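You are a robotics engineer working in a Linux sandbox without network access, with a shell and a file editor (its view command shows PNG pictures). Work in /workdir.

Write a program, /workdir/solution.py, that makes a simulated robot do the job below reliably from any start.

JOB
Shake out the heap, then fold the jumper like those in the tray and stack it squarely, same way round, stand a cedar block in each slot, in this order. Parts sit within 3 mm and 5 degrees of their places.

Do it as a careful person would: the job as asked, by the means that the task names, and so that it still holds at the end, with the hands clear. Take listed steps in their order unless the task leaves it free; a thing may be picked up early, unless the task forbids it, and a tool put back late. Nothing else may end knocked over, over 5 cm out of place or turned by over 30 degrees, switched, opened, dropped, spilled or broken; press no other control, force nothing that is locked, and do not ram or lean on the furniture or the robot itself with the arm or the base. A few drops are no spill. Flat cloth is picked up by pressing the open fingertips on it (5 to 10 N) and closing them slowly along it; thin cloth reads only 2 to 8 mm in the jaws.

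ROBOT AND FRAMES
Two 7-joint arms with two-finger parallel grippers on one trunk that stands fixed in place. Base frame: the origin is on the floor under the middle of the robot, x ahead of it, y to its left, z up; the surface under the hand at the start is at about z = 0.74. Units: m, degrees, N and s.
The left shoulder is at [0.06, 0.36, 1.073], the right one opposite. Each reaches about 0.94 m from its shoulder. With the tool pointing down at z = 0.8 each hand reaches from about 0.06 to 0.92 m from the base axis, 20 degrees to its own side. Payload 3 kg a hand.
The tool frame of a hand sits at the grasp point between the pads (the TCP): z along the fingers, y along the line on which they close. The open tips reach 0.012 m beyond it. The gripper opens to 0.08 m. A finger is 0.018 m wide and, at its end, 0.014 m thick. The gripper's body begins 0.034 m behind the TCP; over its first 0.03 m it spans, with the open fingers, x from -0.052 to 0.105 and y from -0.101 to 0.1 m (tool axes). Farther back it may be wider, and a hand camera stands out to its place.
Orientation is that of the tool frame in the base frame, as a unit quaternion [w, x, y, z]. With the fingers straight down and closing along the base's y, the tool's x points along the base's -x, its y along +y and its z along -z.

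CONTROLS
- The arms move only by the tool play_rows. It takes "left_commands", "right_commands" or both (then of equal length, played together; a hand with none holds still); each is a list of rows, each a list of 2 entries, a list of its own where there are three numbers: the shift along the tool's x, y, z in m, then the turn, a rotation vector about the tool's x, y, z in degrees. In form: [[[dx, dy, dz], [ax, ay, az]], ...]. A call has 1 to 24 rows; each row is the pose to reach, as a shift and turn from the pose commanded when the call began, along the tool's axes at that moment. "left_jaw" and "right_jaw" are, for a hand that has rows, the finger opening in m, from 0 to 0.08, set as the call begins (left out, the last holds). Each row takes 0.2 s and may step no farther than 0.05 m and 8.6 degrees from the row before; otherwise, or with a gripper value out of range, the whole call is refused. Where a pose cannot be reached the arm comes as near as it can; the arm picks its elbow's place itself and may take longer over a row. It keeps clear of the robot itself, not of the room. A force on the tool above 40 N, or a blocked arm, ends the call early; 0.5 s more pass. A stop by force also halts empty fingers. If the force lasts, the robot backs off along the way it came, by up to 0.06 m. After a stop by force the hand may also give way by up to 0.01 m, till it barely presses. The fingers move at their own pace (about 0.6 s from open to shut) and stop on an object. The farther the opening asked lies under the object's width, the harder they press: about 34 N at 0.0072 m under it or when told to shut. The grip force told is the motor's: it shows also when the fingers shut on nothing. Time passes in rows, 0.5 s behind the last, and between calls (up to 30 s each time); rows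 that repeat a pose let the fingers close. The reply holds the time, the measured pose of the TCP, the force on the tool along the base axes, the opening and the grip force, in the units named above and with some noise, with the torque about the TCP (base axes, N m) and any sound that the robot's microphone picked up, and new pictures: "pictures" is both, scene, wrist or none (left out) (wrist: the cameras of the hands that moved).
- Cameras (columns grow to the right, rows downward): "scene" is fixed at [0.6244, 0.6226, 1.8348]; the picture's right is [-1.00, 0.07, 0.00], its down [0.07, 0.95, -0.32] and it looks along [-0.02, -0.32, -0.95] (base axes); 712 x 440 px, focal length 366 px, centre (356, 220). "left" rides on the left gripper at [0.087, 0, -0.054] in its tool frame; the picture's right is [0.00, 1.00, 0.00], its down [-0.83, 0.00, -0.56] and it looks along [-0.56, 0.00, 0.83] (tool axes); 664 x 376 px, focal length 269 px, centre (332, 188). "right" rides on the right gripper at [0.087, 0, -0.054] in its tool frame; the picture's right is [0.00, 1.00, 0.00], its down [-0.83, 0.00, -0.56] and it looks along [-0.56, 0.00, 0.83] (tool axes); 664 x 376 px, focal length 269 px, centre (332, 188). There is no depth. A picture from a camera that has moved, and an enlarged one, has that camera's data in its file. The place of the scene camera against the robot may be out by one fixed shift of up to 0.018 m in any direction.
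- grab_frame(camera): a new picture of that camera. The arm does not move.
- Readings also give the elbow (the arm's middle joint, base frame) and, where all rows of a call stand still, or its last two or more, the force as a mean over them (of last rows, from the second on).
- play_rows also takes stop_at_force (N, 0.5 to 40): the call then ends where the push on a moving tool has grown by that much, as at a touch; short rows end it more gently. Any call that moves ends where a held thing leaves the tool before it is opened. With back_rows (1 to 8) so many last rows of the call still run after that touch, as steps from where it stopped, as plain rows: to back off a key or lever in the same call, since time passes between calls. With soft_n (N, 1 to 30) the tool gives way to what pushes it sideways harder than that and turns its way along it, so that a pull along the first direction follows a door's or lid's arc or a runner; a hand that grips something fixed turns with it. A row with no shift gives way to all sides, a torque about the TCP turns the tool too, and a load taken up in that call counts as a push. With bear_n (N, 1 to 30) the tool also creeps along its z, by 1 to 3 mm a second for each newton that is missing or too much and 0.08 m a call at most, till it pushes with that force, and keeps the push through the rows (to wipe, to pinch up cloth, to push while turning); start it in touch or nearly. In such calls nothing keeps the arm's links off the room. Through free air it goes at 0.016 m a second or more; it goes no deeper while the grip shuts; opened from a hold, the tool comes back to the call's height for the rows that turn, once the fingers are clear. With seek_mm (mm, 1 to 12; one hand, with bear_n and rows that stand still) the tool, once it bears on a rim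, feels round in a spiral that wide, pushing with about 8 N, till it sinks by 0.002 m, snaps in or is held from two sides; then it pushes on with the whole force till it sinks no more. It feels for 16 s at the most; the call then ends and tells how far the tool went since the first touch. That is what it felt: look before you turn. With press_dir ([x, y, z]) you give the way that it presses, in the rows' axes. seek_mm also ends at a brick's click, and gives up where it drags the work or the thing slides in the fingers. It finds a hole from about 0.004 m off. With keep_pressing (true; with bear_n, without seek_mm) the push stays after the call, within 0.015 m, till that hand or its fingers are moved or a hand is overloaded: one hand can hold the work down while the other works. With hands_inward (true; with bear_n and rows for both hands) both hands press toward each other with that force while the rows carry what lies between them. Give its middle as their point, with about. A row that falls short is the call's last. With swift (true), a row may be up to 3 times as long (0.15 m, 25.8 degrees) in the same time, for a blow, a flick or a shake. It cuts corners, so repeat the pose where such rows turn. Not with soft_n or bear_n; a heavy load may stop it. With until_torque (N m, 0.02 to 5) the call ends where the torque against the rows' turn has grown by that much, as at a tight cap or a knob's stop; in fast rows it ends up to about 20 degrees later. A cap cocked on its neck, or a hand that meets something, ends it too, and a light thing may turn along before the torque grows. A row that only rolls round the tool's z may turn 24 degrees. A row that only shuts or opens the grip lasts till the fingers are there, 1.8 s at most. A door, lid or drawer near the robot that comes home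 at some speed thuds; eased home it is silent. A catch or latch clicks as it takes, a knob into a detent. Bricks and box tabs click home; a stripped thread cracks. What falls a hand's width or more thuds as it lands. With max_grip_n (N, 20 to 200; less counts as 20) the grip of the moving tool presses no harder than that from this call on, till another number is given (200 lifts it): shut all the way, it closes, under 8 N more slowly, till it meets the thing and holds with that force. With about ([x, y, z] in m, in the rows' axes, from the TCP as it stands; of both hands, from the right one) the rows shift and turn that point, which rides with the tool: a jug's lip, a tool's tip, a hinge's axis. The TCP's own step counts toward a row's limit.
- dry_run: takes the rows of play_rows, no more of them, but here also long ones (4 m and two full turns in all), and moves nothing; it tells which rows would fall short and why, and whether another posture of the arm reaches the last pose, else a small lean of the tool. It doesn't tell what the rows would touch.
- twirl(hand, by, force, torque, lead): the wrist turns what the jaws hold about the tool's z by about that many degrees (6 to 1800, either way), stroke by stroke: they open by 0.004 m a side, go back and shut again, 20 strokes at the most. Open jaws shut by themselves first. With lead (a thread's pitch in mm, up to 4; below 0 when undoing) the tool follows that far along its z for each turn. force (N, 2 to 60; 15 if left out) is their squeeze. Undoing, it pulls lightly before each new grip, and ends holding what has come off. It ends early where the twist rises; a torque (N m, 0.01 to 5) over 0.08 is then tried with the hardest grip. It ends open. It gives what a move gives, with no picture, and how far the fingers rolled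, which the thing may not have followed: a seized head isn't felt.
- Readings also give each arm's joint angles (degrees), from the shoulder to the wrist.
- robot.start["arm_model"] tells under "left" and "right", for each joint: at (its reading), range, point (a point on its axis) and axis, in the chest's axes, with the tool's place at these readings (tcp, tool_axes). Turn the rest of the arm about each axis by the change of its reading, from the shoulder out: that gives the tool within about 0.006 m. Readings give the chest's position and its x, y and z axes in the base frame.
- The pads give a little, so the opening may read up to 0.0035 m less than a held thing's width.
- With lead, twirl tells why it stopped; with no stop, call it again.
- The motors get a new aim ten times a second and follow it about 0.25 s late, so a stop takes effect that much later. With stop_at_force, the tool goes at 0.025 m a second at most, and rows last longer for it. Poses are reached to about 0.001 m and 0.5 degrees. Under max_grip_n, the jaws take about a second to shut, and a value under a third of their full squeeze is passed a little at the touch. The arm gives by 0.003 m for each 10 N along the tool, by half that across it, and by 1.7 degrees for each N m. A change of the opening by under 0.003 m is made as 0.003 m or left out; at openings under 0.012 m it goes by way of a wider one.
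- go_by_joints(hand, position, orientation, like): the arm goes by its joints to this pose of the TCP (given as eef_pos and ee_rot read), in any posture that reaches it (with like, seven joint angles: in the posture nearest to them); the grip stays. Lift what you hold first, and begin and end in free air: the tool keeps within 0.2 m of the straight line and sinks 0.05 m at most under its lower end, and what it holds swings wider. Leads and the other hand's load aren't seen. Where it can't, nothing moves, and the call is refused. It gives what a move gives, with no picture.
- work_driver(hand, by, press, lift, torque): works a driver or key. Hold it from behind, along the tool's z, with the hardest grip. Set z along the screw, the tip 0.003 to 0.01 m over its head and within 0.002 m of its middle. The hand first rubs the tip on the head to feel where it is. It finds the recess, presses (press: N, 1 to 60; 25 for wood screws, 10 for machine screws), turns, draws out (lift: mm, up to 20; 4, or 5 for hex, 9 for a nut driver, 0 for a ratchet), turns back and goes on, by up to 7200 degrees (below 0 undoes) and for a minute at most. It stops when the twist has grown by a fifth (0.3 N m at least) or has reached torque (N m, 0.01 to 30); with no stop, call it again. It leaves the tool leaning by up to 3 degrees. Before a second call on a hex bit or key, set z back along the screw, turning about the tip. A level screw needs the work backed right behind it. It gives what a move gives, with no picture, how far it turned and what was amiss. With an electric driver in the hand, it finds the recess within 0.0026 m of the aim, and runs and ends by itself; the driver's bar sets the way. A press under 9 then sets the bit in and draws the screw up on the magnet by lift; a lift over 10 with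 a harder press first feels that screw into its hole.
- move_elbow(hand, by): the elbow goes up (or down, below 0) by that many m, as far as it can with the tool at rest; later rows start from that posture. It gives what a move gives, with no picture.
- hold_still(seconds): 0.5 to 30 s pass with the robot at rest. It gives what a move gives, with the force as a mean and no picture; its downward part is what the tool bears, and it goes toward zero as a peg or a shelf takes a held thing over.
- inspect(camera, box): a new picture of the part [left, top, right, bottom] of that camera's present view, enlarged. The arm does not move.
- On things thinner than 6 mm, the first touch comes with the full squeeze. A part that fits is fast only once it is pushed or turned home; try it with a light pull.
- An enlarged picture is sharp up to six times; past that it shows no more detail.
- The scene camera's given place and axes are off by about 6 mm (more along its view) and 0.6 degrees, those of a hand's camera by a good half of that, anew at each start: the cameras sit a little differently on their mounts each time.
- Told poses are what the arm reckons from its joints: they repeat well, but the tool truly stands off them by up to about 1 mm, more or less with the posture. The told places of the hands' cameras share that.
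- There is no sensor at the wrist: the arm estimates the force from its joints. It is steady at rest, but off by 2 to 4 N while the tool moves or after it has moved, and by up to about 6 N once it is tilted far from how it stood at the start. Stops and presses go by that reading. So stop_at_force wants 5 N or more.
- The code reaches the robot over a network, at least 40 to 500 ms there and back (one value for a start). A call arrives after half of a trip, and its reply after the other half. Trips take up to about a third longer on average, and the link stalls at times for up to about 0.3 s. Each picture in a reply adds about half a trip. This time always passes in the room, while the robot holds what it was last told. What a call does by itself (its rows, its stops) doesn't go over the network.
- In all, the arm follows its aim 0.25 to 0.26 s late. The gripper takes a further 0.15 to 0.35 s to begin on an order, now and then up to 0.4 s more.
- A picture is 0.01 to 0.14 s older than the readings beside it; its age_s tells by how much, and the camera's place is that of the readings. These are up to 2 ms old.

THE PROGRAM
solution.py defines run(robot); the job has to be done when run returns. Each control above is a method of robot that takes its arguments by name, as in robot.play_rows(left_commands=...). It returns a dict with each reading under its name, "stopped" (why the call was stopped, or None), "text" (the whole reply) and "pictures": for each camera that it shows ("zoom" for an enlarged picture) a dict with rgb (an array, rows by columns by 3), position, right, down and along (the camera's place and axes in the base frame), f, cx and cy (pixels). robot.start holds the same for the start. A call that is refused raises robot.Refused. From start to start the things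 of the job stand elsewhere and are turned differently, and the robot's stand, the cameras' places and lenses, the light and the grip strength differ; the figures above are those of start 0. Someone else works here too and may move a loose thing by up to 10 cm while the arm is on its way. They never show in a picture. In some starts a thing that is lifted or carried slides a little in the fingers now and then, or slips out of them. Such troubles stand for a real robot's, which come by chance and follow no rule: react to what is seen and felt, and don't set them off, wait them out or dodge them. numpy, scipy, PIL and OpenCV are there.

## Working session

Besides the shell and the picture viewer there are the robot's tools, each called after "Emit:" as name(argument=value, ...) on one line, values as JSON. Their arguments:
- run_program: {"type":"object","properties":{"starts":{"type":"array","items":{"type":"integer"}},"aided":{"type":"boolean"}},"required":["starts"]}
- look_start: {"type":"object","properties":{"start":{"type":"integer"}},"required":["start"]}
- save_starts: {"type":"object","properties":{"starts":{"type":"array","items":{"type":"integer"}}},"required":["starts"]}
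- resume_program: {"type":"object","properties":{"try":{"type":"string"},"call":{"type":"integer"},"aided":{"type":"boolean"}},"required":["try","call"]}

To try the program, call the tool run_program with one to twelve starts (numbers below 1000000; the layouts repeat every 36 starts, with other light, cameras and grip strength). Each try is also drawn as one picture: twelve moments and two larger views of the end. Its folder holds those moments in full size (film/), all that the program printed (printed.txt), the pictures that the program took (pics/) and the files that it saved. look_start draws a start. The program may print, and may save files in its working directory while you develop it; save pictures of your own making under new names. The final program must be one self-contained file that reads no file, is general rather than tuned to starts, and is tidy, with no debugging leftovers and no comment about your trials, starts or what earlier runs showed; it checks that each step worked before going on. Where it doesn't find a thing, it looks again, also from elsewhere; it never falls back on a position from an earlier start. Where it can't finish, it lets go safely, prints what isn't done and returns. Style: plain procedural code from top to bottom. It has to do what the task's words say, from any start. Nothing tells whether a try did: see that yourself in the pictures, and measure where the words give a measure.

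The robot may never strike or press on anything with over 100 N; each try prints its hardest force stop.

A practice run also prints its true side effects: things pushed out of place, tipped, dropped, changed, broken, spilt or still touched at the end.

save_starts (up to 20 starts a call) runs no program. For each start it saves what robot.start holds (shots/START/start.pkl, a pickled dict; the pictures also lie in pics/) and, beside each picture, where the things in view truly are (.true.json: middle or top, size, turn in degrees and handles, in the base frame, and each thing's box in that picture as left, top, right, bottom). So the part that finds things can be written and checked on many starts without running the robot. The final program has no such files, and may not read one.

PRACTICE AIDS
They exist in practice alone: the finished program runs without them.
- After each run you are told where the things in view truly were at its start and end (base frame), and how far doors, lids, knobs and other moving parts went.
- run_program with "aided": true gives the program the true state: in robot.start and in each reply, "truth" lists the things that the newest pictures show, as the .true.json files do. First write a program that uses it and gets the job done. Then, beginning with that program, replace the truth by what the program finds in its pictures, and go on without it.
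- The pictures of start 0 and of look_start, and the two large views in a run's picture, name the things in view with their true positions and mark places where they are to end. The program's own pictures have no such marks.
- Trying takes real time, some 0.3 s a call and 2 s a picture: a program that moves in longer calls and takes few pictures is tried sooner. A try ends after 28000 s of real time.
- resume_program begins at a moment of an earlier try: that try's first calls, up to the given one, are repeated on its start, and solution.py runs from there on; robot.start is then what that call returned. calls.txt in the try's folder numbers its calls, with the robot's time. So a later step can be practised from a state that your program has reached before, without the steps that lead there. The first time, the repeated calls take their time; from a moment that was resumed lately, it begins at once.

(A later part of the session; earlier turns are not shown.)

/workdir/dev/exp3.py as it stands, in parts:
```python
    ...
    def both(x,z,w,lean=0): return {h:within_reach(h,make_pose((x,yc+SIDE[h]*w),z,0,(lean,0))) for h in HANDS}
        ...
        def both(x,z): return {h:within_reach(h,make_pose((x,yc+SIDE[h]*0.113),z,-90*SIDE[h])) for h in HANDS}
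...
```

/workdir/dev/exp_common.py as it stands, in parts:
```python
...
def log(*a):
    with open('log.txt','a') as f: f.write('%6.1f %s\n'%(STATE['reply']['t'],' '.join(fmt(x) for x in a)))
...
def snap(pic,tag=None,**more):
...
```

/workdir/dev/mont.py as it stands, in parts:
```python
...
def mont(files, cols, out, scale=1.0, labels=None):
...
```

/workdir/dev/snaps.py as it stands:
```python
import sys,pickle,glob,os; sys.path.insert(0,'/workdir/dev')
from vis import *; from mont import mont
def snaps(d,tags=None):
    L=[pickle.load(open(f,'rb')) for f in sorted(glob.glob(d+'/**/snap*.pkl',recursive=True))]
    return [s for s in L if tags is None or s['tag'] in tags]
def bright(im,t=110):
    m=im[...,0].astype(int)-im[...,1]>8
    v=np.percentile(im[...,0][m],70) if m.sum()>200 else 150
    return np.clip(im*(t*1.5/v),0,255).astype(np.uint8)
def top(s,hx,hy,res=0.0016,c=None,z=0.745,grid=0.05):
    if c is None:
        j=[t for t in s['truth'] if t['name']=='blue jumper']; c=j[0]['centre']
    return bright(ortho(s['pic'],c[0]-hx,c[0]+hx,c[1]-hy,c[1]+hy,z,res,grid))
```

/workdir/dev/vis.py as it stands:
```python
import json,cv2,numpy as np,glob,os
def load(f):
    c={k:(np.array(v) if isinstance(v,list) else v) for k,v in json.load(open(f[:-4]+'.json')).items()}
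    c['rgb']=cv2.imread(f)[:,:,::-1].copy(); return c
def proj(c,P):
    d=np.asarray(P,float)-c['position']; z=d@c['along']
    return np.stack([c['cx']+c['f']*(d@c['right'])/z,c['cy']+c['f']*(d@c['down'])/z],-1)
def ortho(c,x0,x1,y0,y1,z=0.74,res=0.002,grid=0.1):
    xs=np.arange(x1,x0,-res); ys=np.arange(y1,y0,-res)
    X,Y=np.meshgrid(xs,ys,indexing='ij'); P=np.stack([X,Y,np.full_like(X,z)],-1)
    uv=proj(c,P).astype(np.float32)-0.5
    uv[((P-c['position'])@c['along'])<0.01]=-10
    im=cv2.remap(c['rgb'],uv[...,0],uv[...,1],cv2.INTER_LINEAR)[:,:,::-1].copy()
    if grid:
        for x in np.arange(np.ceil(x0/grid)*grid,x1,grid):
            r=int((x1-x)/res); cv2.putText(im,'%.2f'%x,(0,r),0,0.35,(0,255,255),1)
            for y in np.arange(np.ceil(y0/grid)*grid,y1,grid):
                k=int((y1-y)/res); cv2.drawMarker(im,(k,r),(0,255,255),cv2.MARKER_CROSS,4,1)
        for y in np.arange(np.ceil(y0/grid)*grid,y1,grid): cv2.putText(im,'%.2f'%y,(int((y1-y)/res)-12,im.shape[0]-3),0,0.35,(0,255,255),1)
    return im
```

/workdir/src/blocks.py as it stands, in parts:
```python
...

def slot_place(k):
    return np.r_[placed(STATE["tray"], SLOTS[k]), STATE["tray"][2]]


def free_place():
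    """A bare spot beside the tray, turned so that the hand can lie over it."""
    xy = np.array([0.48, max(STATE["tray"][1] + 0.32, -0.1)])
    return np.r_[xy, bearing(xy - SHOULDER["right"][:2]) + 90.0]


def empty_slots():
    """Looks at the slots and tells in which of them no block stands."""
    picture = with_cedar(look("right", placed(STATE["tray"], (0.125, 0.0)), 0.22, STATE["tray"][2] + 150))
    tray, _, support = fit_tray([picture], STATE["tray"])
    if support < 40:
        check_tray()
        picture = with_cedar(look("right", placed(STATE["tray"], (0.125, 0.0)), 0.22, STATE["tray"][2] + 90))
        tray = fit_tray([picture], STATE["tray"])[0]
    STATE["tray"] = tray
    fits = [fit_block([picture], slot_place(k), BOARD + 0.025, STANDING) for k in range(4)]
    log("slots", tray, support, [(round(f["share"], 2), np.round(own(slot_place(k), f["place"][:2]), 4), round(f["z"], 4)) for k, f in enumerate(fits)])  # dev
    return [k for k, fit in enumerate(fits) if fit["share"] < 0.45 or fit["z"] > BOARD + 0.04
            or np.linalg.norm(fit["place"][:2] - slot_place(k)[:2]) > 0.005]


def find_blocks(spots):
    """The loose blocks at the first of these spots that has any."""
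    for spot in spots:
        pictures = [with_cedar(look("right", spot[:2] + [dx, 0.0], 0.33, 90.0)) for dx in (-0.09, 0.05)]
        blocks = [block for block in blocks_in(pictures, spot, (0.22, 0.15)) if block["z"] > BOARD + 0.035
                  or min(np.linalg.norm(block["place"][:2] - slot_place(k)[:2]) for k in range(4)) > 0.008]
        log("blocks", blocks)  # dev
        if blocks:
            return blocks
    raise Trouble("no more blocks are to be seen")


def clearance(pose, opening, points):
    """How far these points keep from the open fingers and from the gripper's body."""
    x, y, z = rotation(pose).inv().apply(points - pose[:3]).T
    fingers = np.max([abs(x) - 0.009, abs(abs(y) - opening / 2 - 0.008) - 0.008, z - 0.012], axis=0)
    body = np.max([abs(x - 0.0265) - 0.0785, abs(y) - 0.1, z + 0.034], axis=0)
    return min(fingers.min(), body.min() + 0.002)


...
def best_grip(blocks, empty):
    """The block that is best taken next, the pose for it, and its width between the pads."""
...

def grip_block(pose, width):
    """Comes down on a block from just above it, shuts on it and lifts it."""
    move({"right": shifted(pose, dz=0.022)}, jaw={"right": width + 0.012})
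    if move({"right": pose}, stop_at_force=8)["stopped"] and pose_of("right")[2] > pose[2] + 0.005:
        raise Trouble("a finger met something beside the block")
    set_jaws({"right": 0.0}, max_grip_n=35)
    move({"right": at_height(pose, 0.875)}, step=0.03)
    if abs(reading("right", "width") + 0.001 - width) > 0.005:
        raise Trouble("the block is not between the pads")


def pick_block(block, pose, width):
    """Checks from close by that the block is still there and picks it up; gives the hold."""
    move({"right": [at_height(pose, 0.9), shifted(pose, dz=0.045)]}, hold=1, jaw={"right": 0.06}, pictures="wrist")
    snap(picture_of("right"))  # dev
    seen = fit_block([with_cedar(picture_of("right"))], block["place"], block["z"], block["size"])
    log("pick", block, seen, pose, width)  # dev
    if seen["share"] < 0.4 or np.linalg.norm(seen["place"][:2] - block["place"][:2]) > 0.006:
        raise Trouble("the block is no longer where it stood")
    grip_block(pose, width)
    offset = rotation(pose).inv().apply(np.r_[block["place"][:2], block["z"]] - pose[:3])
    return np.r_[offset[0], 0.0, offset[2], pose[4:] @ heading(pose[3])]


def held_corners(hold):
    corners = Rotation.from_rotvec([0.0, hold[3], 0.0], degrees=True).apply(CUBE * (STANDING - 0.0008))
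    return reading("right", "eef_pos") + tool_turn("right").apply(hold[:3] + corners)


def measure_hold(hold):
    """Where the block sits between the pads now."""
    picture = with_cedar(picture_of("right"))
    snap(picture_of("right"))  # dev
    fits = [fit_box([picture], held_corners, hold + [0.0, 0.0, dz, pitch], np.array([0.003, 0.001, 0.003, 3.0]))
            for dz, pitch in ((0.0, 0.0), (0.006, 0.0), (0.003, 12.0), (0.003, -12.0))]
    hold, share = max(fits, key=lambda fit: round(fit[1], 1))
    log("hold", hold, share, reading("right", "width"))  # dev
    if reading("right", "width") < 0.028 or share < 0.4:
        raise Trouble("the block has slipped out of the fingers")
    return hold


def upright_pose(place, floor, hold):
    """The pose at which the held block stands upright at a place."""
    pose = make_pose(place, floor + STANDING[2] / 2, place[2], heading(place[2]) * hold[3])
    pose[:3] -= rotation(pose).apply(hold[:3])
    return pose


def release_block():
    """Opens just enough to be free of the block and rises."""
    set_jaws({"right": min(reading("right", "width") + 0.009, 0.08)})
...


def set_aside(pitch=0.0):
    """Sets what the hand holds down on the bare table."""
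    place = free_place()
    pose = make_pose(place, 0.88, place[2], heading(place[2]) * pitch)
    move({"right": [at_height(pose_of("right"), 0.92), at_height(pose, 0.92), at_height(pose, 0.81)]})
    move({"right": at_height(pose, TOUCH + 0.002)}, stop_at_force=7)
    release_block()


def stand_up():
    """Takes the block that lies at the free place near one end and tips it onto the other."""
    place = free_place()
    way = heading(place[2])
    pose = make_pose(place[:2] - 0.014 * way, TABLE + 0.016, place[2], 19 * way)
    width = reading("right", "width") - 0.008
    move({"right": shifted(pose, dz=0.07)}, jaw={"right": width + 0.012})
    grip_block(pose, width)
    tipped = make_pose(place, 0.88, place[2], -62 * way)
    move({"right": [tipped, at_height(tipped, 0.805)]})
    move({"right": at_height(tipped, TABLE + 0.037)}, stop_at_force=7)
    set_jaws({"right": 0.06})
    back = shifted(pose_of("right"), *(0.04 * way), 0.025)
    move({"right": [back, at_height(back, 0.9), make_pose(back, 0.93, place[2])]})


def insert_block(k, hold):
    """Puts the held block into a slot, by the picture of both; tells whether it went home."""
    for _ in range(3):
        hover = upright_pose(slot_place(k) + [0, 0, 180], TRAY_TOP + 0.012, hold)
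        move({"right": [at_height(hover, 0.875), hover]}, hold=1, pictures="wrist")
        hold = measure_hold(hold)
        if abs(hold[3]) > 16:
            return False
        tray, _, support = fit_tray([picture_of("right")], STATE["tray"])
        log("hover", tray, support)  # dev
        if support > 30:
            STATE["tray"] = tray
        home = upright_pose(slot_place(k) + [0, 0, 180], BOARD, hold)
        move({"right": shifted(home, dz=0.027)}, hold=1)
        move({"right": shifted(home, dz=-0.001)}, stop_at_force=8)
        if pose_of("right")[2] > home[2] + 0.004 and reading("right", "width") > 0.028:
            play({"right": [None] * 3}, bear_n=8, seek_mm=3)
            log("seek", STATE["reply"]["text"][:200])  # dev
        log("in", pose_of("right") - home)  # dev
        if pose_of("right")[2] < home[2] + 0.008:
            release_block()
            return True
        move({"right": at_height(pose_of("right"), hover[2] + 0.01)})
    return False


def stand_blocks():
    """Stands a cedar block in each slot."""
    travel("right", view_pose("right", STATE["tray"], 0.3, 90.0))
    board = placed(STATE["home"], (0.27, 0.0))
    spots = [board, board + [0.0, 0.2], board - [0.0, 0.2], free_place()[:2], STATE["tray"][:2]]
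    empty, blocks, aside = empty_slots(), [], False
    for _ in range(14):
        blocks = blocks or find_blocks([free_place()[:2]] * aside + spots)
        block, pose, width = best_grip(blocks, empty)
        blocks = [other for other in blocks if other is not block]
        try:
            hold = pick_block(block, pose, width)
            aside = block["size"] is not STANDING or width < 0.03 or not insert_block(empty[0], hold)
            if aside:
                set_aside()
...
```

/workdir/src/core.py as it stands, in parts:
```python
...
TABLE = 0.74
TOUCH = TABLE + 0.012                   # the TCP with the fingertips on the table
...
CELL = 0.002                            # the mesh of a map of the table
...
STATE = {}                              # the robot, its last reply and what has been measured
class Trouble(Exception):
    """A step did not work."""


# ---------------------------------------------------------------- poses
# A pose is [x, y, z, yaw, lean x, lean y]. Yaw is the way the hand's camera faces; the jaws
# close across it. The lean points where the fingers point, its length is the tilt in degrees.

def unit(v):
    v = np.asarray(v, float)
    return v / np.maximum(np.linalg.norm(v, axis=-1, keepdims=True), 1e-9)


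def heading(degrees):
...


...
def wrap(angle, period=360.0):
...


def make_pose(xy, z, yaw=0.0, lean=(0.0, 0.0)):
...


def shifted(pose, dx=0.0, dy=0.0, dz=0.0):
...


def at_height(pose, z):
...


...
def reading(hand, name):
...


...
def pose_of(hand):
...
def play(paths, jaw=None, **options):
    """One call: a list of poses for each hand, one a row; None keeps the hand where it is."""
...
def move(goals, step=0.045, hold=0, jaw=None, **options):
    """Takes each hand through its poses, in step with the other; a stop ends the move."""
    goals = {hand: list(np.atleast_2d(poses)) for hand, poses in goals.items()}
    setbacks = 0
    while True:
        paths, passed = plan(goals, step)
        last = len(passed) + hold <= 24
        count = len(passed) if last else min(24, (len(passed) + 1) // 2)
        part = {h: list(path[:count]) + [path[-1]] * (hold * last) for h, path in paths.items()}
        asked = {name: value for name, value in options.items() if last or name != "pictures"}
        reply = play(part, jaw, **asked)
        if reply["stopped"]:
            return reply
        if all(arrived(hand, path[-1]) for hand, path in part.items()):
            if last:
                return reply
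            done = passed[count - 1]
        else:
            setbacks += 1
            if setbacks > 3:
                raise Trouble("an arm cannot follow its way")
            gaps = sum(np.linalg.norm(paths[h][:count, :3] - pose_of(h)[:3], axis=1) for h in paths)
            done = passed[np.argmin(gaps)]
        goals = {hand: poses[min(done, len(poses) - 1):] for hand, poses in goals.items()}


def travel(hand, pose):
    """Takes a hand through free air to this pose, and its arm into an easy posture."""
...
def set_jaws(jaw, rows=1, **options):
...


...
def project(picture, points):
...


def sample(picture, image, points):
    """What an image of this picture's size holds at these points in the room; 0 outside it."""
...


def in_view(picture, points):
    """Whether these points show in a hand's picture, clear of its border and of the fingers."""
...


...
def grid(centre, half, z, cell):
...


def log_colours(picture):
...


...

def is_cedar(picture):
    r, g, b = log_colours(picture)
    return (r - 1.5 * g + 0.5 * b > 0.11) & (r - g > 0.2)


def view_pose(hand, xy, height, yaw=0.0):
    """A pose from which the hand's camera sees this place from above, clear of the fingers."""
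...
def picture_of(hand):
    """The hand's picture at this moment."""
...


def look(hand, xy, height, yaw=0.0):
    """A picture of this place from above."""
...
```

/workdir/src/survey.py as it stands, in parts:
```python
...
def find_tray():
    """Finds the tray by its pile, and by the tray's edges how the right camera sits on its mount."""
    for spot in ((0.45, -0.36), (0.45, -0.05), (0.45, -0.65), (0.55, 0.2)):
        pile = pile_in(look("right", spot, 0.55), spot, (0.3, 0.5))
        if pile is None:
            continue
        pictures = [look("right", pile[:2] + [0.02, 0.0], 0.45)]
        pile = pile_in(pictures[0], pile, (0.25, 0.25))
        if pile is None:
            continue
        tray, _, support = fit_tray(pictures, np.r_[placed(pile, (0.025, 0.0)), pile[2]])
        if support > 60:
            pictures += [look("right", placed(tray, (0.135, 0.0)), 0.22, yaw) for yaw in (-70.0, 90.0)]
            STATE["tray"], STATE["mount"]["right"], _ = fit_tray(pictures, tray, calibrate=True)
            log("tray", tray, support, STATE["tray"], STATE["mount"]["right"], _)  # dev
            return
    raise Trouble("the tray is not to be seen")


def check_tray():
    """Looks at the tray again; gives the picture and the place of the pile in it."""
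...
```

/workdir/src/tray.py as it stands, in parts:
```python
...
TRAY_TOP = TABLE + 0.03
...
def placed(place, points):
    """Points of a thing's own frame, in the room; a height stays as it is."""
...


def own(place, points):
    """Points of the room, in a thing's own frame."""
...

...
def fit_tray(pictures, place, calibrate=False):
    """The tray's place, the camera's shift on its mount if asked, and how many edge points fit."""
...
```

```bash
cd /workdir; for s in 0 11 13 17 18 21 22 28; do echo -n "$s: "; grep " hold " runs/010_start$s/log.txt | python3 -c "
import sys,re
for l in sys.stdin:
    v=[float(x) for x in re.findall(r'-?[0-9.]+',l)]; print('(%.1f %.1f %.1f p%.0f s%.1f)'%(v[1]*1e3,v[2]*1e3,v[3]*1e3,v[4],v[5]),end=' ')
print()"; done; cat > tmp/v4.py <<'E'
import sys; sys.path.insert(0,'/workdir/dev')
from snaps import *
ims=[];lab=[]
for st,tag,ks in ((9,'measure_hold',(0,1,3,4)),(1,'measure_hold',(0,1)),(0,'empty_slots',(2,3)),(17,'empty_slots',(3,)),(17,'find_blocks',(-4,-3,-1))):
    S=snaps(f'/workdir/runs/010_start{st}',(tag,))
    for k in ks: ims.append(S[k]['pic']['rgb'][:,:,::-1].copy()); lab.append(f"{st} {tag} {S[k]['t']}")
mont(ims,3,'/workdir/view/a.png',0.75,lab)
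E
python3 tmp/v4.py
```

```text
0: (3.3 1.0 21.8 p-1 s0.9) (2.7 0.8 21.5 p-1 s0.9) (1.6 1.1 20.8 p-1 s0.9) (1.4 0.9 8.1 p-3 s0.7) (3.2 1.8 25.5 p-9 s0.4) 
11: (0.5 0.7 23.8 p-0 s0.9) (5.2 0.6 21.6 p-1 s0.9) (4.1 0.3 20.4 p-1 s0.9) (0.0 0.6 27.8 p33 s0.2) 
13: (1.3 0.9 20.6 p-1 s0.9) (2.2 1.0 20.1 p-1 s0.9) (0.7 1.1 21.7 p-1 s0.9) (0.3 1.5 20.7 p-1 s0.9) 
17: (0.8 1.1 21.1 p-1 s1.0) (1.5 0.9 18.4 p-0 s0.9) (0.3 0.8 20.4 p-1 s0.9) (0.6 0.8 19.5 p-1 s0.9) 
18: (1.6 0.2 19.6 p-1 s0.7) (1.1 0.7 22.1 p-0 s0.8) (1.4 0.4 25.6 p-1 s0.8) (0.1 0.5 22.1 p-2 s0.8) 
21: (1.1 -0.5 22.0 p-1 s0.9) (-0.3 -0.4 20.8 p-3 s0.8) (-0.1 -0.5 19.2 p-1 s0.9) (-1.3 -0.7 21.8 p0 s0.7) 
22: (-0.6 1.2 20.5 p1 s0.9) (0.9 1.3 20.6 p-2 s0.9) (1.3 1.2 21.3 p-1 s0.9) (-1.0 1.5 19.6 p-1 s1.0) 
28: (1.8 0.9 19.8 p-2 s1.0) (2.6 0.8 19.4 p-2 s0.9) 
```

View /workdir/view/a.png

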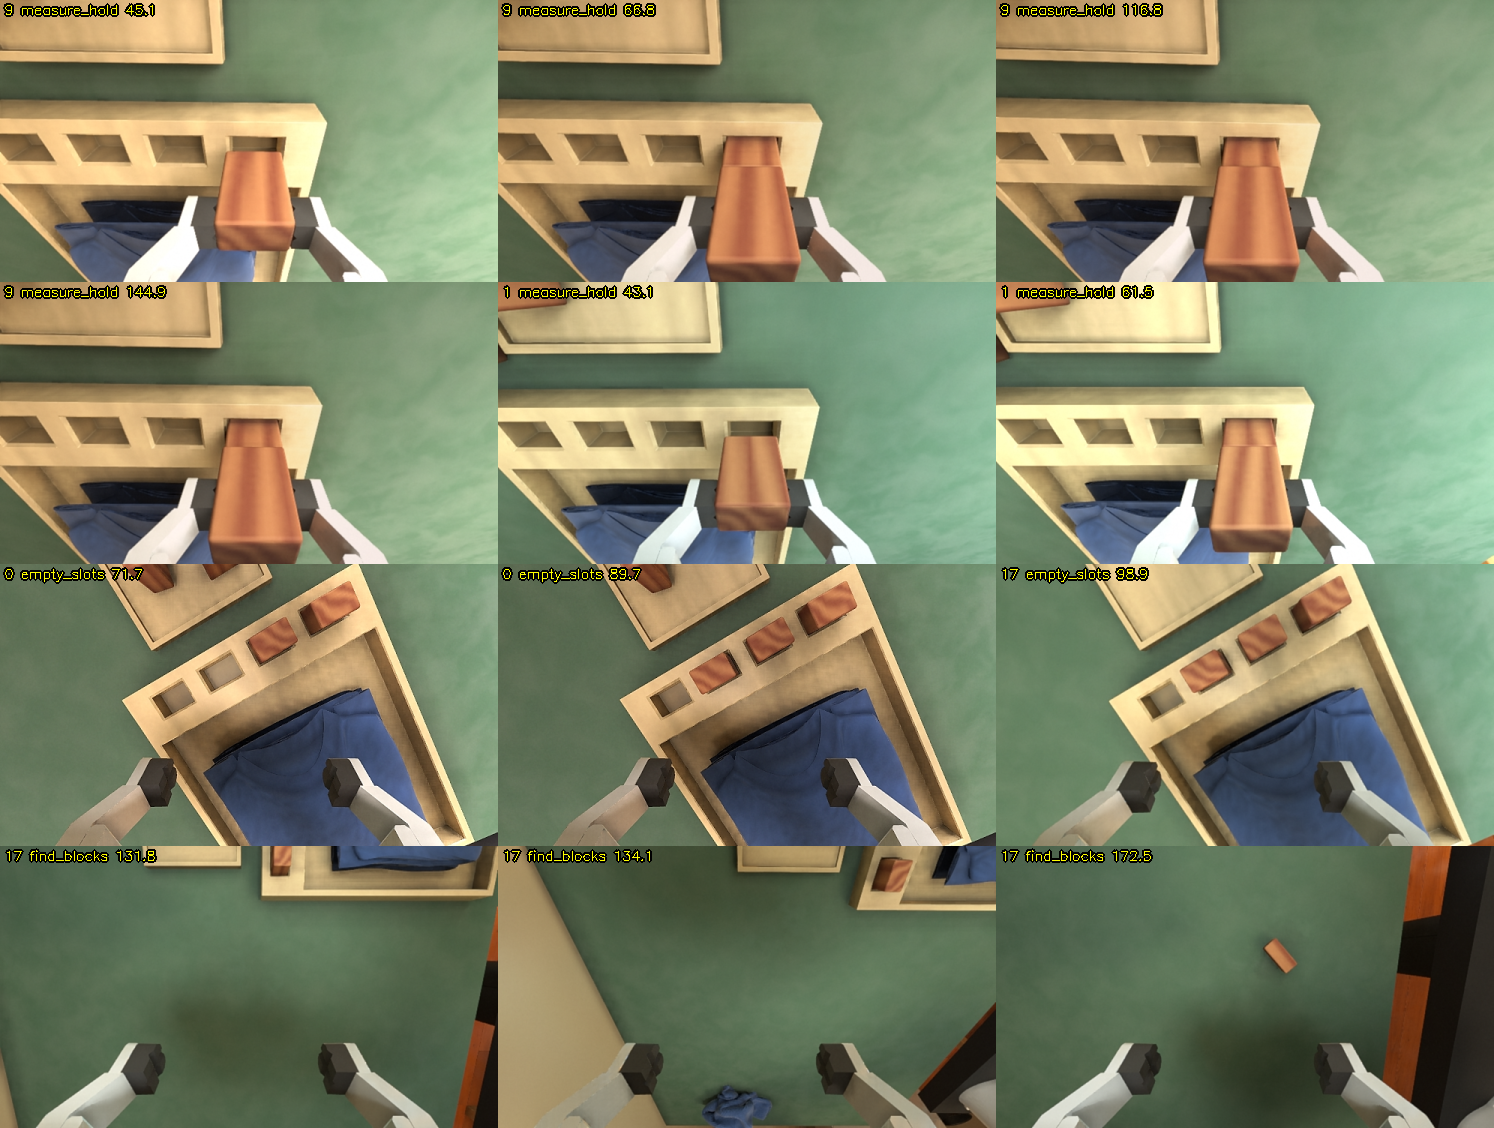

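```bash
cd /workdir; cat > src/blockvision.py <<'E'
# ---------------------------------------------------------------- finding the cedar blocks
# A block is its place, the height of its middle, and its size along its own axes.

STANDING = np.array([0.022, 0.034, 0.05])
BLOCK_SIZES = (STANDING, np.array([0.05, 0.034, 0.022]), np.array([0.05, 0.022, 0.034]))
SEATED = np.array([0.022, 0.034, 0.028])        # what shows of a block in its slot
CUBE = np.array([[x, y, z] for x in (-0.5, 0.5) for y in (-0.5, 0.5) for z in (-0.5, 0.5)])
BOARD = TABLE + 0.008                           # the floor of the board and of the slots


def block_corners(values, size):
    return placed(values, CUBE * (size - 0.0008) + [0.0, 0.0, values[3]])


def with_cedar(picture, without=()):
    """The picture with each pixel's distance outside the cedar, leaving out the boxes with these corners."""
    mask = cv2.morphologyEx(is_cedar(picture).astype(np.uint8), cv2.MORPH_CLOSE, np.ones((3, 3)))
    for corners in without:
        cv2.fillConvexPoly(mask, cv2.convexHull(project(picture, corners).clip(-2000, 2000).astype(np.int32)), 0)
    distance = ndimage.distance_transform_edt(1 - mask) - ndimage.distance_transform_edt(mask)
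    return dict(picture, cedar=ndimage.gaussian_filter(distance - 0.5 + mask, 1.0))


def outline(picture, corners):
    """Points of a box's outline, as weights of its corners, and which of them lie in the picture."""
    pixels = project(picture, corners)
    hull = cv2.convexHull(pixels.astype(np.float32), returnPoints=False).ravel()
    weights = []
    for a, b in zip(hull, np.roll(hull, 1)):
        count = np.clip(int(np.linalg.norm(pixels[a] - pixels[b]) / 4), 1, 20)
        weights += [np.eye(8)[a] * s + np.eye(8)[b] * (1 - s) for s in np.linspace(0, 1, count + 2)[1:-1]]
    seen = project(picture, np.array(weights) @ corners)
    return np.array(weights), ((seen > 2) & (seen < np.array(picture["cedar"].shape[::-1]) - 2)).all(1)


def fit_box(pictures, corners_at, guess, spread):
    """The values that lay a box's outline on the cedar's, and the share of the outline that fits."""
    def errors(steps):
        corners = corners_at(guess + steps * spread)
        return np.concatenate([sample(picture, picture["cedar"], weights[seen] @ corners)
                               for picture, (weights, seen) in zip(pictures, outlines)])

    def misfit(steps):
        error = errors(steps)
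        return np.r_[error / np.sqrt(1 + (error / tolerance) ** 2), 1.5 * steps]

    steps = np.zeros(len(guess))
    for tolerance in (6.0, 2.5, 1.2):
        outlines = [outline(picture, corners_at(guess + steps * spread)) for picture in pictures]
        steps = least_squares(misfit, steps, max_nfev=10).x
    return guess + steps * spread, (abs(errors(steps)) < 1.6).sum() / sum(len(seen) for _, seen in outlines)


def fit_block(pictures, place, z, size):
    values, share = fit_box(pictures, lambda v: block_corners(v, size), np.r_[place, z], [0.005, 0.005, 30.0, 0.002])
    return {"place": values[:3], "z": values[3], "size": size, "share": share}


def blocks_in(pictures, centre, half, least):
    """The blocks in this part of the table whose outlines fit these pictures by at least a share."""
    points = grid(centre, half, TABLE + 0.018, CELL)
    seen = np.array([in_view(picture, points) for picture in pictures])
    red = np.array([sample(picture, picture["cedar"], points) < 0 for picture in pictures])
    left = seen.any(0) & (red | ~seen).all(0) & (points[..., 0] > STATE["home"][0] - 0.17)
    blocks = []
    for _ in range(8):
        depth = ndimage.distance_transform_edt(left) * CELL
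        if depth.max() < 0.007:
            break
        spot = points[np.unravel_index(np.argmax(ndimage.gaussian_filter(depth, 3)), depth.shape)][:2]
        floor = TRAY_TOP if (abs(own(STATE["tray"], spot) - [0.131, 0.0]) < [0.035, 0.13]).all() else BOARD - 0.003
        block = max((fit_block(pictures, np.r_[spot, turn], floor + size[2] / 2, size)
                     for size in BLOCK_SIZES for turn in (0.0, 60.0, 120.0)), key=lambda b: b["share"])
        left &= np.linalg.norm(points[..., :2] - spot, axis=-1) > 0.014
        if block["share"] > least:
            left &= (abs(own(block["place"], points)) > block["size"][:2] / 2 + 0.006).any(-1)
            if all(np.linalg.norm(block["place"][:2] - b["place"][:2]) > 0.018 for b in blocks):
                blocks.append(block)
    return blocks
E
python3 - <<'E'
t=open('/workdir/src/blocks.py').read()
a=t.index('def empty_slots'); b=t.index('def clearance')
t=t[:a]+'''def empty_slots():
    """Looks at the slots and tells in which of them no block stands."""
    picture = with_cedar(look("right", placed(STATE["tray"], (0.125, 0.0)), 0.22, STATE["tray"][2] + 150))
    tray, _, support = fit_tray([picture], STATE["tray"])
    if support < 40:
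        check_tray()
        picture = with_cedar(look("right", placed(STATE["tray"], (0.125, 0.0)), 0.22, STATE["tray"][2] + 90))
        tray = fit_tray([picture], STATE["tray"])[0]
    STATE["tray"] = tray
    fits = [fit_block([picture], slot_place(k), TRAY_TOP + SEATED[2] / 2, SEATED) for k in range(4)]
    log("slots", tray, support, [(round(f["share"], 2), np.round(own(slot_place(k), f["place"][:2]), 4), round(f["z"], 4)) for k, f in enumerate(fits)])  # dev
    return [k for k, fit in enumerate(fits) if fit["share"] < 0.4 or abs(wrap(fit["place"][2] - tray[2])) > 12
            or np.linalg.norm(fit["place"][:2] - slot_place(k)[:2]) > 0.006]


def find_blocks(spots, empty):
    """The loose blocks at the first of these spots that has any; blocks that lie askew come last."""
    seated = [block_corners(np.r_[slot_place(k), TRAY_TOP + SEATED[2] / 2], SEATED + 0.006)
              for k in range(4) if k not in empty]
    views = []
    for spot in spots:
        views.append([with_cedar(look("right", spot + [dx, 0.0], 0.33, 90.0), seated) for dx in (-0.09, 0.05)])
        blocks = blocks_in(views[-1], spot, (0.22, 0.15), 0.55)
        log("blocks", blocks)  # dev
        if blocks:
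            return blocks
    for spot, pictures in zip(spots, views):
        blocks = blocks_in(pictures, spot, (0.22, 0.15), 0.3)
        if blocks:
            return [dict(block, size=block["size"].copy()) for block in blocks]
    raise Trouble("no more blocks are to be seen")


'''+t[b:]
a=t.index('def grip_block'); b=t.index('def held_corners')
t=t[:a]+'''def grip_block(pose, width):
    """Comes down on a block from just above it, shuts on it and lifts it."""
    move({"right": shifted(pose, dz=0.022)}, jaw={"right": width + 0.012})
    move({"right": pose}, stop_at_force=8)
    if pose_of("right")[2] > pose[2] + 0.005:
        raise Trouble("a finger met something beside the block")
    set_jaws({"right": 0.0}, max_grip_n=35)
    if not holds_block():
        raise Trouble("the block is not between the pads")
    move({"right": at_height(pose, max(CARRY, pose[2] + 0.03))}, step=0.03)


def pick_block(block, pose, width):
    """Checks from close by that the block is still there and picks it up; gives the hold."""
    travel("right", at_height(pose, 0.93))
    move({"right": shifted(pose, dz=0.045)}, hold=1, jaw={"right": 0.06}, pictures="wrist")
    snap(picture_of("right"))  # dev
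    seen = fit_block([with_cedar(picture_of("right"))], block["place"], block["z"], block["size"])
    log("pick", block, seen, pose, width)  # dev
    if seen["share"] < 0.55 * block["share"] or np.linalg.norm(seen["place"][:2] - block["place"][:2]) > 0.007:
        raise Trouble("the block is no longer where it stood")
    grip_block(shifted(pose, *(seen["place"][:2] - block["place"][:2]) / 2), width)
    return np.array([0.0, 0.0, pose[2] - block["z"], pose[4:] @ heading(pose[3])])


'''+t[b:]
t=t.replace('''def slot_place(k):''','''CARRY = BOARD + 0.11                    # the TCP with a held block just above standing ones


def holds_block():
    return reading("right", "width") > 0.015 and reading("right", "grip_force") > 10


def slot_place(k):''')
t=t.replace('np.array([0.003, 0.001, 0.003, 3.0])','np.array([0.003, 0.001, 0.003, 2.0])')
t=t.replace('''    if reading("right", "width") < 0.028 or share < 0.4:
        raise Trouble("the block has slipped out of the fingers")''','''    if share < 0.4 or abs(hold[3]) > 16:
        raise Trouble("the block sits askew in the fingers")''')
a=t.index('def set_aside'); b=t.index('def stand_up')
t=t[:a]+'''def set_aside():
    """Sets the held block down on the bare table."""
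    place = free_place()
    pose = make_pose(place, CARRY + 0.01, place[2])
    beyond = make_pose((max(pose_of("right")[0], STATE["tray"][0] + 0.16), place[1] - 0.1), pose[2], place[2])
    move({"right": [at_height(pose_of("right"), pose[2]), beyond, pose, at_height(pose, 0.81)]})
    move({"right": at_height(pose, TOUCH + 0.002)}, stop_at_force=7)
    release_block()


'''+t[b:]
a=t.index('def insert_block')
t=t[:a]+'''def insert_block(k, hold):
    """Puts the held block into a slot, by one picture of both."""
    for _ in range(3):
        hover = upright_pose(slot_place(k) + [0, 0, 180], TRAY_TOP + 0.012, hold)
        move({"right": [at_height(hover, max(CARRY, pose_of("right")[2])), shifted(hover, dz=0.025)]})
        move({"right": hover}, hold=1, stop_at_force=8, pictures="wrist")
        hold = measure_hold(hold)
        tray, _, support = fit_tray([picture_of("right")], STATE["tray"])
        log("hover", tray, support)  # dev
        if support > 30:
            STATE["tray"] = tray
        home = upright_pose(slot_place(k) + [0, 0, 180], BOARD, hold)
        move({"right": [shifted(home, dz=0.028), shifted(home, dz=-0.001)]}, stop_at_force=8)
        if 0.004 < pose_of("right")[2] - home[2] < 0.027 and holds_block():
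            play({"right": [None] * 3}, bear_n=8, seek_mm=3)
            log("seek")  # dev
        log("in", pose_of("right") - home)  # dev
        if pose_of("right")[2] < home[2] + 0.008:
            release_block()
            return
        move({"right": at_height(pose_of("right"), CARRY)})
    raise Trouble("the block does not go into its slot")


def stand_blocks():
    """Stands a cedar block in each slot; one that lies or is hemmed in goes by way of the bare table."""
    travel("right", view_pose("right", STATE["tray"], 0.3, 90.0))
    board = placed(STATE["home"], (0.27, 0.0))
    spots = [board, board + [0.0, 0.2], board - [0.0, 0.2], free_place()[:2], STATE["tray"][:2] + [0.1, 0.0]]
    empty, blocks, first = empty_slots(), [], []
    for _ in range(16):
        blocks = blocks or find_blocks(first + spots, empty)
        block, pose, width = best_grip(blocks, empty)
        blocks, first = [other for other in blocks if other is not block], []
        try:
            hold = pick_block(block, pose, width)
            if block["size"] is STANDING and abs(reading("right", "width") - STANDING[1]) < 0.004:
                insert_block(empty[0], hold)
            else:
                blocks, first = [], [free_place()[:2]]
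                set_aside()
                if any(block["size"] is size for size in BLOCK_SIZES[1:]):
                    stand_up()
                continue
        except Trouble as trouble:
            log("trouble", trouble)  # dev
            blocks = []
            if holds_block():
                first = [free_place()[:2]]
                attempt(set_aside)
        empty = empty_slots()
        if not empty:
            return
    raise Trouble("%d slots are still empty" % len(empty))
'''
t=t.replace('''            return [dict(block, size=block["size"].copy()) for block in blocks]''','''            return blocks''')
t=t.replace('''                if any(block["size"] is size for size in BLOCK_SIZES[1:]):''','''                if block["size"] is not STANDING and block["share"] > 0.55:''')
open('/workdir/src/blocks.py','w').write(t)
t=open('/workdir/src/core.py').read()
t=t.replace('''    """Takes each hand through its poses, in step with the other; a stop ends the move."""''','''    """Takes each hand through its poses, in step with the other; a touch that is asked for ends the move."""''')
t=t.replace('''        if reply["stopped"]:
            return reply
''','''        if reply["stopped"]:
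            if "stop_at_force" in options:
                return reply
            raise Trouble(reply["stopped"].split(";")[0])
''')
t=t.replace('''    """A step did not work."""
''','''    """A step did not work."""


def attempt(step, *arguments):
    """Runs a step that may fail without harm; tells whether it worked."""
    try:
        step(*arguments)
        return True
    except Trouble as trouble:
        log("attempt", step.__name__, trouble)  # dev
        return False
''')
open('/workdir/src/core.py','w').write(t)
E
cat > tmp/b2.py <<'E'
import sys,time; sys.path.insert(0,'/workdir/dev')
from snaps import *
exec(''.join(open(f'/workdir/src/{f}.py').read()+'\n' for f in ('core','tray','blockvision','blocks')))
for st in (1,9,17,0,11,21,22):
    S=snaps(f'/workdir/runs/010_start{st}')
    out=[]
    for s in S:
        if s['tag']=='empty_slots':
            p=with_cedar(s['pic']); STATE['tray']=fit_tray([p],s['tray'])[0]
            fits = [fit_block([p], slot_place(k), TRAY_TOP + SEATED[2] / 2, SEATED) for k in range(4)]
            out.append(' '.join('%.1f/%d'%(f['share'],1000*np.linalg.norm(f['place'][:2]-slot_place(k)[:2])) for k,f in enumerate(fits)))
    print(st,' | '.join(out))
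    F=[s for s in S if s['tag']=='find_blocks']; STATE['tray']=F[0]['tray']; STATE['home']=S[4]['tray']
    bl=blocks_in([with_cedar(s['pic']) for s in F[:2]],placed(STATE['home'],(0.27,0)),(0.22,0.15),0.3)
    T=[t for t in F[0]['truth'] if t['name']=='cedar block']
    for b in bl:
        t=min(T,key=lambda t:np.linalg.norm(t['centre'][:2]-b['place'][:2])); print('    ',np.round(1000*(np.r_[b['place'][:2],b['z']]-t['centre']),1),round(wrap(b['place'][2]-t['yaw']-90,180),1),b['size'][2],round(b['share'],2),end='')
    print()
E
python3 tmp/b2.py
```

```text
1 0.0/0 0.0/0 0.0/0 0.1/20 | 1.0/0 0.2/10 0.0/0 0.2/16 | 0.6/0 0.2/10 0.0/0 0.2/16
     [-0.7 -0.   2.8] -0.3 0.022 0.88     [ 0.3  1.  -1.6] 0.9 0.05 0.98     [ 1.   1.  -1.7] 0.4 0.05 1.0     [ 0.9  1.3 -1.9] -0.9 0.05 0.95
9 0.0/0 0.0/0 0.0/0 0.0/0 | 0.9/1 0.0/0 0.0/0 0.0/0
     [1.1 1.8 3.5] 0.5 0.022 0.95     [ 2.5  0.9 -2. ] 1.1 0.05 0.89     [ 1.9 -0.5 -0.9] 0.7 0.05 0.88     [ 1.5  0.3 -1.7] 0.3 0.05 0.84
17 0.0/0 0.0/0 0.0/0 0.0/0 | 1.0/0 0.2/10 0.0/0 0.0/0 | 1.0/0 1.0/0 0.2/18 0.0/0 | 1.0/0 1.0/0 1.0/1 0.2/13 | 1.0/0 1.0/0 1.0/1 1.0/2 | 1.0/0 1.0/0 1.0/1 0.2/13
     [-0.5 -0.3  2.7] -7.0 0.05 0.85     [ 0.5  0.4 -0.5] 0.2 0.05 1.0     [ 0.9 -0.3 -0.8] 1.3 0.05 1.0     [ 0.7 -0.  -2. ] 0.5 0.05 1.0
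0 0.0/0 0.0/1 0.0/0 0.0/0 | 1.0/1 0.2/10 0.0/0 0.0/0 | 1.0/1 0.6/0 0.2/17 0.0/0 | 1.0/1 0.8/0 0.6/0 0.2/12
     [-0.9  1.3 -1.6] 0.7 0.05 0.89     [-1.2  1.4 -1.9] -3.2 0.05 0.71     [ 0.1  0.3 -1.5] 0.4 0.05 0.78     [ 1.1  1.4 -2.2] 3.1 0.05 0.79
11 0.0/0 0.0/0 0.0/0 0.0/0 | 1.0/1 0.2/10 0.0/0 0.0/0 | 1.0/1 0.8/0 0.0/0 0.0/0 | 1.0/0 0.8/0 0.6/0 0.2/12 | 1.0/1 0.9/0 0.7/0 0.2/13
     [ 0.4 -0.7 -1.1] 2.9 0.05 0.92     [ 0.8  0.6 -1.3] -0.1 0.05 0.87     [ 1.5 -0.9 -0.5] 2.0 0.05 0.97     [ 1.8  0.6 -1.6] 0.9 0.05 0.88
21 0.0/0 0.0/0 0.0/0 0.0/0 | 1.0/0 0.2/11 0.0/0 0.0/0 | 1.0/1 1.0/1 0.2/18 0.0/0 | 1.0/0 1.0/0 1.0/0 0.2/12 | 1.0/0 1.0/0 1.0/0 1.0/0
     [ 1.3  3.5 -0.3] 1.3 0.05 0.98     [ 1.4  2.1 -0.9] 1.3 0.05 1.0     [ 1.   2.8 -0. ] 1.9 0.05 0.96     [ 1.6  2.9 -0.1] 0.8 0.05 1.0
22 0.0/0 0.0/0 0.0/0 0.0/0 | 1.0/1 0.2/10 0.0/0 0.0/0 | 1.0/0 1.0/0 0.2/18 0.0/0 | 0.9/0 1.0/0 0.8/0 0.2/12 | 1.0/1 0.9/0 0.9/0 0.8/1
     [-0.5 -1.1 -0.6] 1.1 0.05 0.98     [-0.  -1.1 -0.6] 0.3 0.05 1.0     [-0.1 -0.5 -0.3] 1.3 0.05 1.0     [ 0.1 -1.  -1. ] 0.5 0.05 1.0
```

```bash
cd /workdir; cat > tmp/b3.py <<'E'
import sys,time; sys.path.insert(0,'/workdir/dev')
from snaps import *
exec(''.join(open(f'/workdir/src/{f}.py').read()+'\n' for f in ('core','tray','blockvision','blocks')))
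def ced(p):
    r,g,b=log_colours(p); return r-1.5*g+0.5*b, r-g
def m(c,P):
    M=np.zeros(c['rgb'].shape[:2],np.uint8); cv2.fillConvexPoly(M,cv2.convexHull(project(c,P).astype(np.int32)),1); return M
for st in (1,9,17,0,11,21,22,13,18,28):
    S=snaps(f'/workdir/runs/010_start{st}'); tray=S[4]['tray']
    bar=np.array([[x,y,TRAY_TOP] for x in (0.112,0.154) for y in np.linspace(-0.11,0.11,20)])
    w=[np.median(sample(s['pic'],ced(s['pic'])[0],placed(tray,bar))) for s in S[1:4]]
    out=[]
    for s in [s for s in S if s['tag']=='find_blocks'][:2]+[s for s in S if s['tag']=='empty_slots'][-1:]:
        p=s['pic']; c,rg=ced(p); T=[t for t in s['truth'] if t['name']=='cedar block' and t['tilt']<5]
        mb=sum(m(p,block_corners(np.r_[t['centre'][:2],t['yaw']+90,0.786],np.array([0.022,0.034,0.024]))) for t in T).clip(0,1).astype(np.uint8)
        ma=sum(m(p,block_corners(np.r_[t['centre'][:2],t['yaw']+90,0.773],STANDING)) for t in T).clip(0,1).astype(np.uint8)
        b=cv2.erode(mb,np.ones((7,7)))>0; ring=(cv2.dilate(ma,np.ones((31,31)))>0)&(cv2.dilate(ma,np.ones((11,11)))==0)&(rg>0)
        out.append('blk %.2f %.2f (rg %.2f) wood %.2f %.2f'%(*np.percentile(c[b],[2,50]),np.percentile(rg[b],2),*np.percentile(c[ring],[50,98])))
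    print(st,np.round(w,2),' | '.join(out))
E
python3 tmp/b3.py
```

```text
1 [-0.07 -0.08 -0.06] blk 0.14 0.23 (rg 0.32) wood -0.04 -0.02 | blk 0.14 0.22 (rg 0.33) wood -0.05 -0.02 | blk 0.15 0.20 (rg 0.33) wood -0.05 0.31
9 [-0.01  0.    0.  ] blk 0.22 0.30 (rg 0.43) wood 0.03 0.06 | blk 0.22 0.30 (rg 0.43) wood 0.03 0.05 | blk 0.19 0.28 (rg 0.39) wood 0.01 0.04
17 [-0.03 -0.04 -0.04] blk 0.16 0.26 (rg 0.36) wood -0.03 0.00 | blk 0.17 0.26 (rg 0.39) wood -0.03 0.00 | blk 0.16 0.25 (rg 0.35) wood -0.03 -0.01
0 [0.03 0.03 0.03] blk 0.25 0.33 (rg 0.45) wood 0.05 0.07 | blk 0.27 0.33 (rg 0.48) wood 0.05 0.07 | blk 0.22 0.32 (rg 0.43) wood 0.03 0.05
11 [-0.01 -0.   -0.01] blk 0.23 0.30 (rg 0.42) wood 0.01 0.04 | blk 0.22 0.30 (rg 0.41) wood 0.01 0.05 | blk 0.20 0.29 (rg 0.36) wood 0.00 0.04
21 [-0.03 -0.04 -0.03] blk 0.15 0.26 (rg 0.29) wood -0.01 0.01 | blk 0.16 0.25 (rg 0.32) wood -0.02 0.00 | blk 0.18 0.27 (rg 0.36) wood -0.02 -0.01
22 [-0.04 -0.04 -0.03] blk 0.17 0.27 (rg 0.36) wood -0.01 0.03 | blk 0.18 0.26 (rg 0.37) wood -0.01 0.02 | blk 0.16 0.24 (rg 0.34) wood -0.02 -0.00
13 [-0.06 -0.09 -0.02] blk 0.18 0.28 (rg 0.38) wood 0.00 0.04 | blk 0.19 0.27 (rg 0.39) wood 0.00 0.04 | blk 0.17 0.26 (rg 0.37) wood -0.01 0.02
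18 [-0.01 -0.01 -0.01] blk 0.21 0.29 (rg 0.40) wood 0.01 0.03 | blk 0.22 0.29 (rg 0.41) wood 0.01 0.03 | blk 0.21 0.29 (rg 0.39) wood -0.00 0.01
28 [0.   0.01 0.  ] blk 0.23 0.31 (rg 0.47) wood 0.03 0.05 | blk 0.23 0.31 (rg 0.47) wood 0.03 0.05 | blk 0.22 0.31 (rg 0.45) wood 0.01 0.03
```

```bash
cd /workdir; python3 - <<'E'
t=open('/workdir/src/core.py').read()
t=t.replace('''def is_cedar(picture):
    r, g, b = log_colours(picture)
    return (r - 1.5 * g + 0.5 * b > 0.11) & (r - g > 0.2)
''','''def redness(picture):
    r, g, b = log_colours(picture)
    return r - 1.5 * g + 0.5 * b
''')
open('/workdir/src/core.py','w').write(t)
t=open('/workdir/src/blockvision.py').read()
t=t.replace('''    mask = cv2.morphologyEx(is_cedar(picture).astype(np.uint8), cv2.MORPH_CLOSE, np.ones((3, 3)))
''','''    mask = (redness(picture) > STATE["wood"] + 0.14).astype(np.uint8)
    mask = cv2.morphologyEx(mask, cv2.MORPH_CLOSE, np.ones((3, 3)))
''')
open('/workdir/src/blockvision.py','w').write(t)
t=open('/workdir/src/survey.py').read()
t=t.replace('''            log("tray",''','''            bar = placed(tray, [[x, y, TRAY_TOP] for x in (0.112, 0.154) for y in np.linspace(-0.1, 0.1, 20)])
            STATE["wood"] = np.median([sample(picture, redness(picture), bar) for picture in pictures])
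            log("tray",''')
open('/workdir/src/survey.py','w').write(t)
E
for s in 8 2 6 3 10 20 27 35; do echo -n "$s: "; grep -E " (shut|lifted|put|bear) " runs/006_start$s/log.txt | tail -6 | sed -E 's/None//; s/F\[[^]]*\]//g; s/\[[-0-9.]*, [-0-9.]*, /z/g; s/\]//g' | tr -s ' ' | cut -c1-90 | tr '\n' '|'; echo; done
cat > tmp/v5.py <<'E'
import sys; sys.path.insert(0,'/workdir/dev')
from snaps import *
ims=[];lab=[]
for st in (8,2,6,3,10,20):
    S=snaps(f'/workdir/runs/006_start{st}')
    k=[i for i,s in enumerate(S) if s['tag']=='pack'][0]
    j=[s for s in S[:k] if s['tag'] in('flap','sleeve')][-1]
    ims+= [top(j,0.2,0.2,0.00125),top(S[k],0.2,0.2,0.00125)]; lab+=[str(st),'pack']
    for s in S[k+1:]:
        if s['tag'] in('shut','hang','end'): ims.append(bright(s['pic']['rgb'][30:350,172:492,::-1].copy())); lab.append(s['tag'])
mont(ims,5,'/workdir/view/a.png',0.9,lab)
E
python3 tmp/v5.py
```

```text
8:  4.3 bear l:z0.7544 w0.0499 r:z1.0079 w0.08| 6.7 shut l:z0.7542 w0.0042 r:z1.008 w0.08| 26.4 bear l:z1.0783 w0.0034 r:z0.7537 w0.0598| 32.3 shut l:z1.0783 w0.0034 r:z0.7539 w0.0063| 56.0 bear l:z0.7546 w0.0301 r:z0.7539 w0.0299| 62.0 shut l:z0.7545 w0.0038 r:z0.7541 w0.0026|
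2:  176.1 bear l:z0.7574 w0.0398 r:z0.7567 w0.0405| 182.1 shut l:z0.7561 w0.0036 r:z0.7567 w0.0041| 202.0 bear l:z1.0997 w0.0799 r:z0.7643 w0.0601| 204.2 shut l:z1.0997 w0.0799 r:z0.7632 w0.0084| 206.8 lifted l:z1.0996 w0.0799 r:z1.0459 w0.0083| 218.0 put l:z1.1008 w0.0799 r:z0.8227 w0.0085|
6:  4.6 bear l:z0.7546 w0.0499 r:z1.0531 w0.08| 7.7 shut l:z0.7547 w0.0041 r:z1.0531 w0.08| 27.5 bear l:z1.0792 w0.0034 r:z0.7559 w0.0601| 29.4 shut l:z1.0792 w0.0034 r:z0.7558 w0.0074| 53.3 bear l:z0.7547 w0.0304 r:z0.7545 w0.0302| 59.3 shut l:z0.755 w0.002 r:z0.7546 w0.0031|
3:  4.9 bear l:z0.7593 w0.0499 r:z1.0112 w0.08| 8.0 shut l:z0.7542 w0.0035 r:z1.0112 w0.08| 30.8 bear l:z1.0789 w0.0031 r:z0.7522 w0.0597| 32.2 shut stopped in row 1 (right hand): the force on the tool passed its limit at 40 N (| 59.5 bear l:z0.7569 w0.0296 r:z0.7538 w0.0296| 65.8 shut l:z0.7543 w0.0027 r:z0.754 w0.0039|
10:  168.5 bear l:z0.7603 w0.0399 r:z0.7608 w0.0399| 170.1 shut l:z0.7546 w0.0 r:z0.755 w0.0| 189.5 bear l:z1.0991 w0.0798 r:z0.7615 w0.06| 195.4 shut l:z1.0992 w0.0798 r:z0.7549 w0.0021| 198.0 lifted l:z1.0992 w0.0798 r:z1.0472 w0.0021| 209.8 put l:z1.1004 w0.0798 r:z0.8201 w0.0021|
20:  141.0 bear l:z0.7593 w0.04 r:z0.762 w0.0399| 142.8 shut l:z0.7543 w0.0 r:z0.7581 w0.0| 162.0 bear l:z1.0983 w0.0799 r:z0.7623 w0.0601| 165.2 shut l:z1.0984 w0.0799 r:z0.7565 w0.0045| 167.8 lifted l:z1.0983 w0.0799 r:z1.0461 w0.0045| 179.7 put l:z1.1005 w0.0799 r:z0.8214 w0.0043|
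27:  141.7 bear l:z0.7595 w0.0297 r:z0.9265 w0.0248| 143.2 shut l:z0.7589 w0.0 r:z0.9265 w0.0248| 154.7 bear l:z0.7547 w0.0301 r:z0.9706 w0.0248| 156.2 shut l:z0.7545 w0.0 r:z0.9706 w0.0248| 165.8 bear l:z0.7886 w0.0304 r:z0.9939 w0.0248| 167.3 shut l:z0.7851 w0.0 r:z0.9941 w0.0248|
35:  215.2 bear l:z0.9728 w0.04 r:z0.9377 w0.0396| 217.0 shut l:z0.9706 w0.0 r:z0.9339 w0.0| 240.4 bear l:z1.0998 w0.08 r:z0.7704 w0.06| 246.7 shut l:z1.0999 w0.08 r:z0.7571 w0.0025| 249.8 lifted l:z1.0998 w0.08 r:z1.0483 w0.0024| 262.4 put l:z1.0995 w0.08 r:z0.8212 w0.0024|Traceback (most recent call last):
  File "/workdir/tmp/v5.py", line 6, in <module>
    k=[i for i,s in enumerate(S) if s['tag']=='pack'][0]
      ~~~~~~~~~~~~~~~~~~~~~~~~~~~~~~~~~~~~~~~~~~~~~~~^^^
IndexError: list index out of range
```

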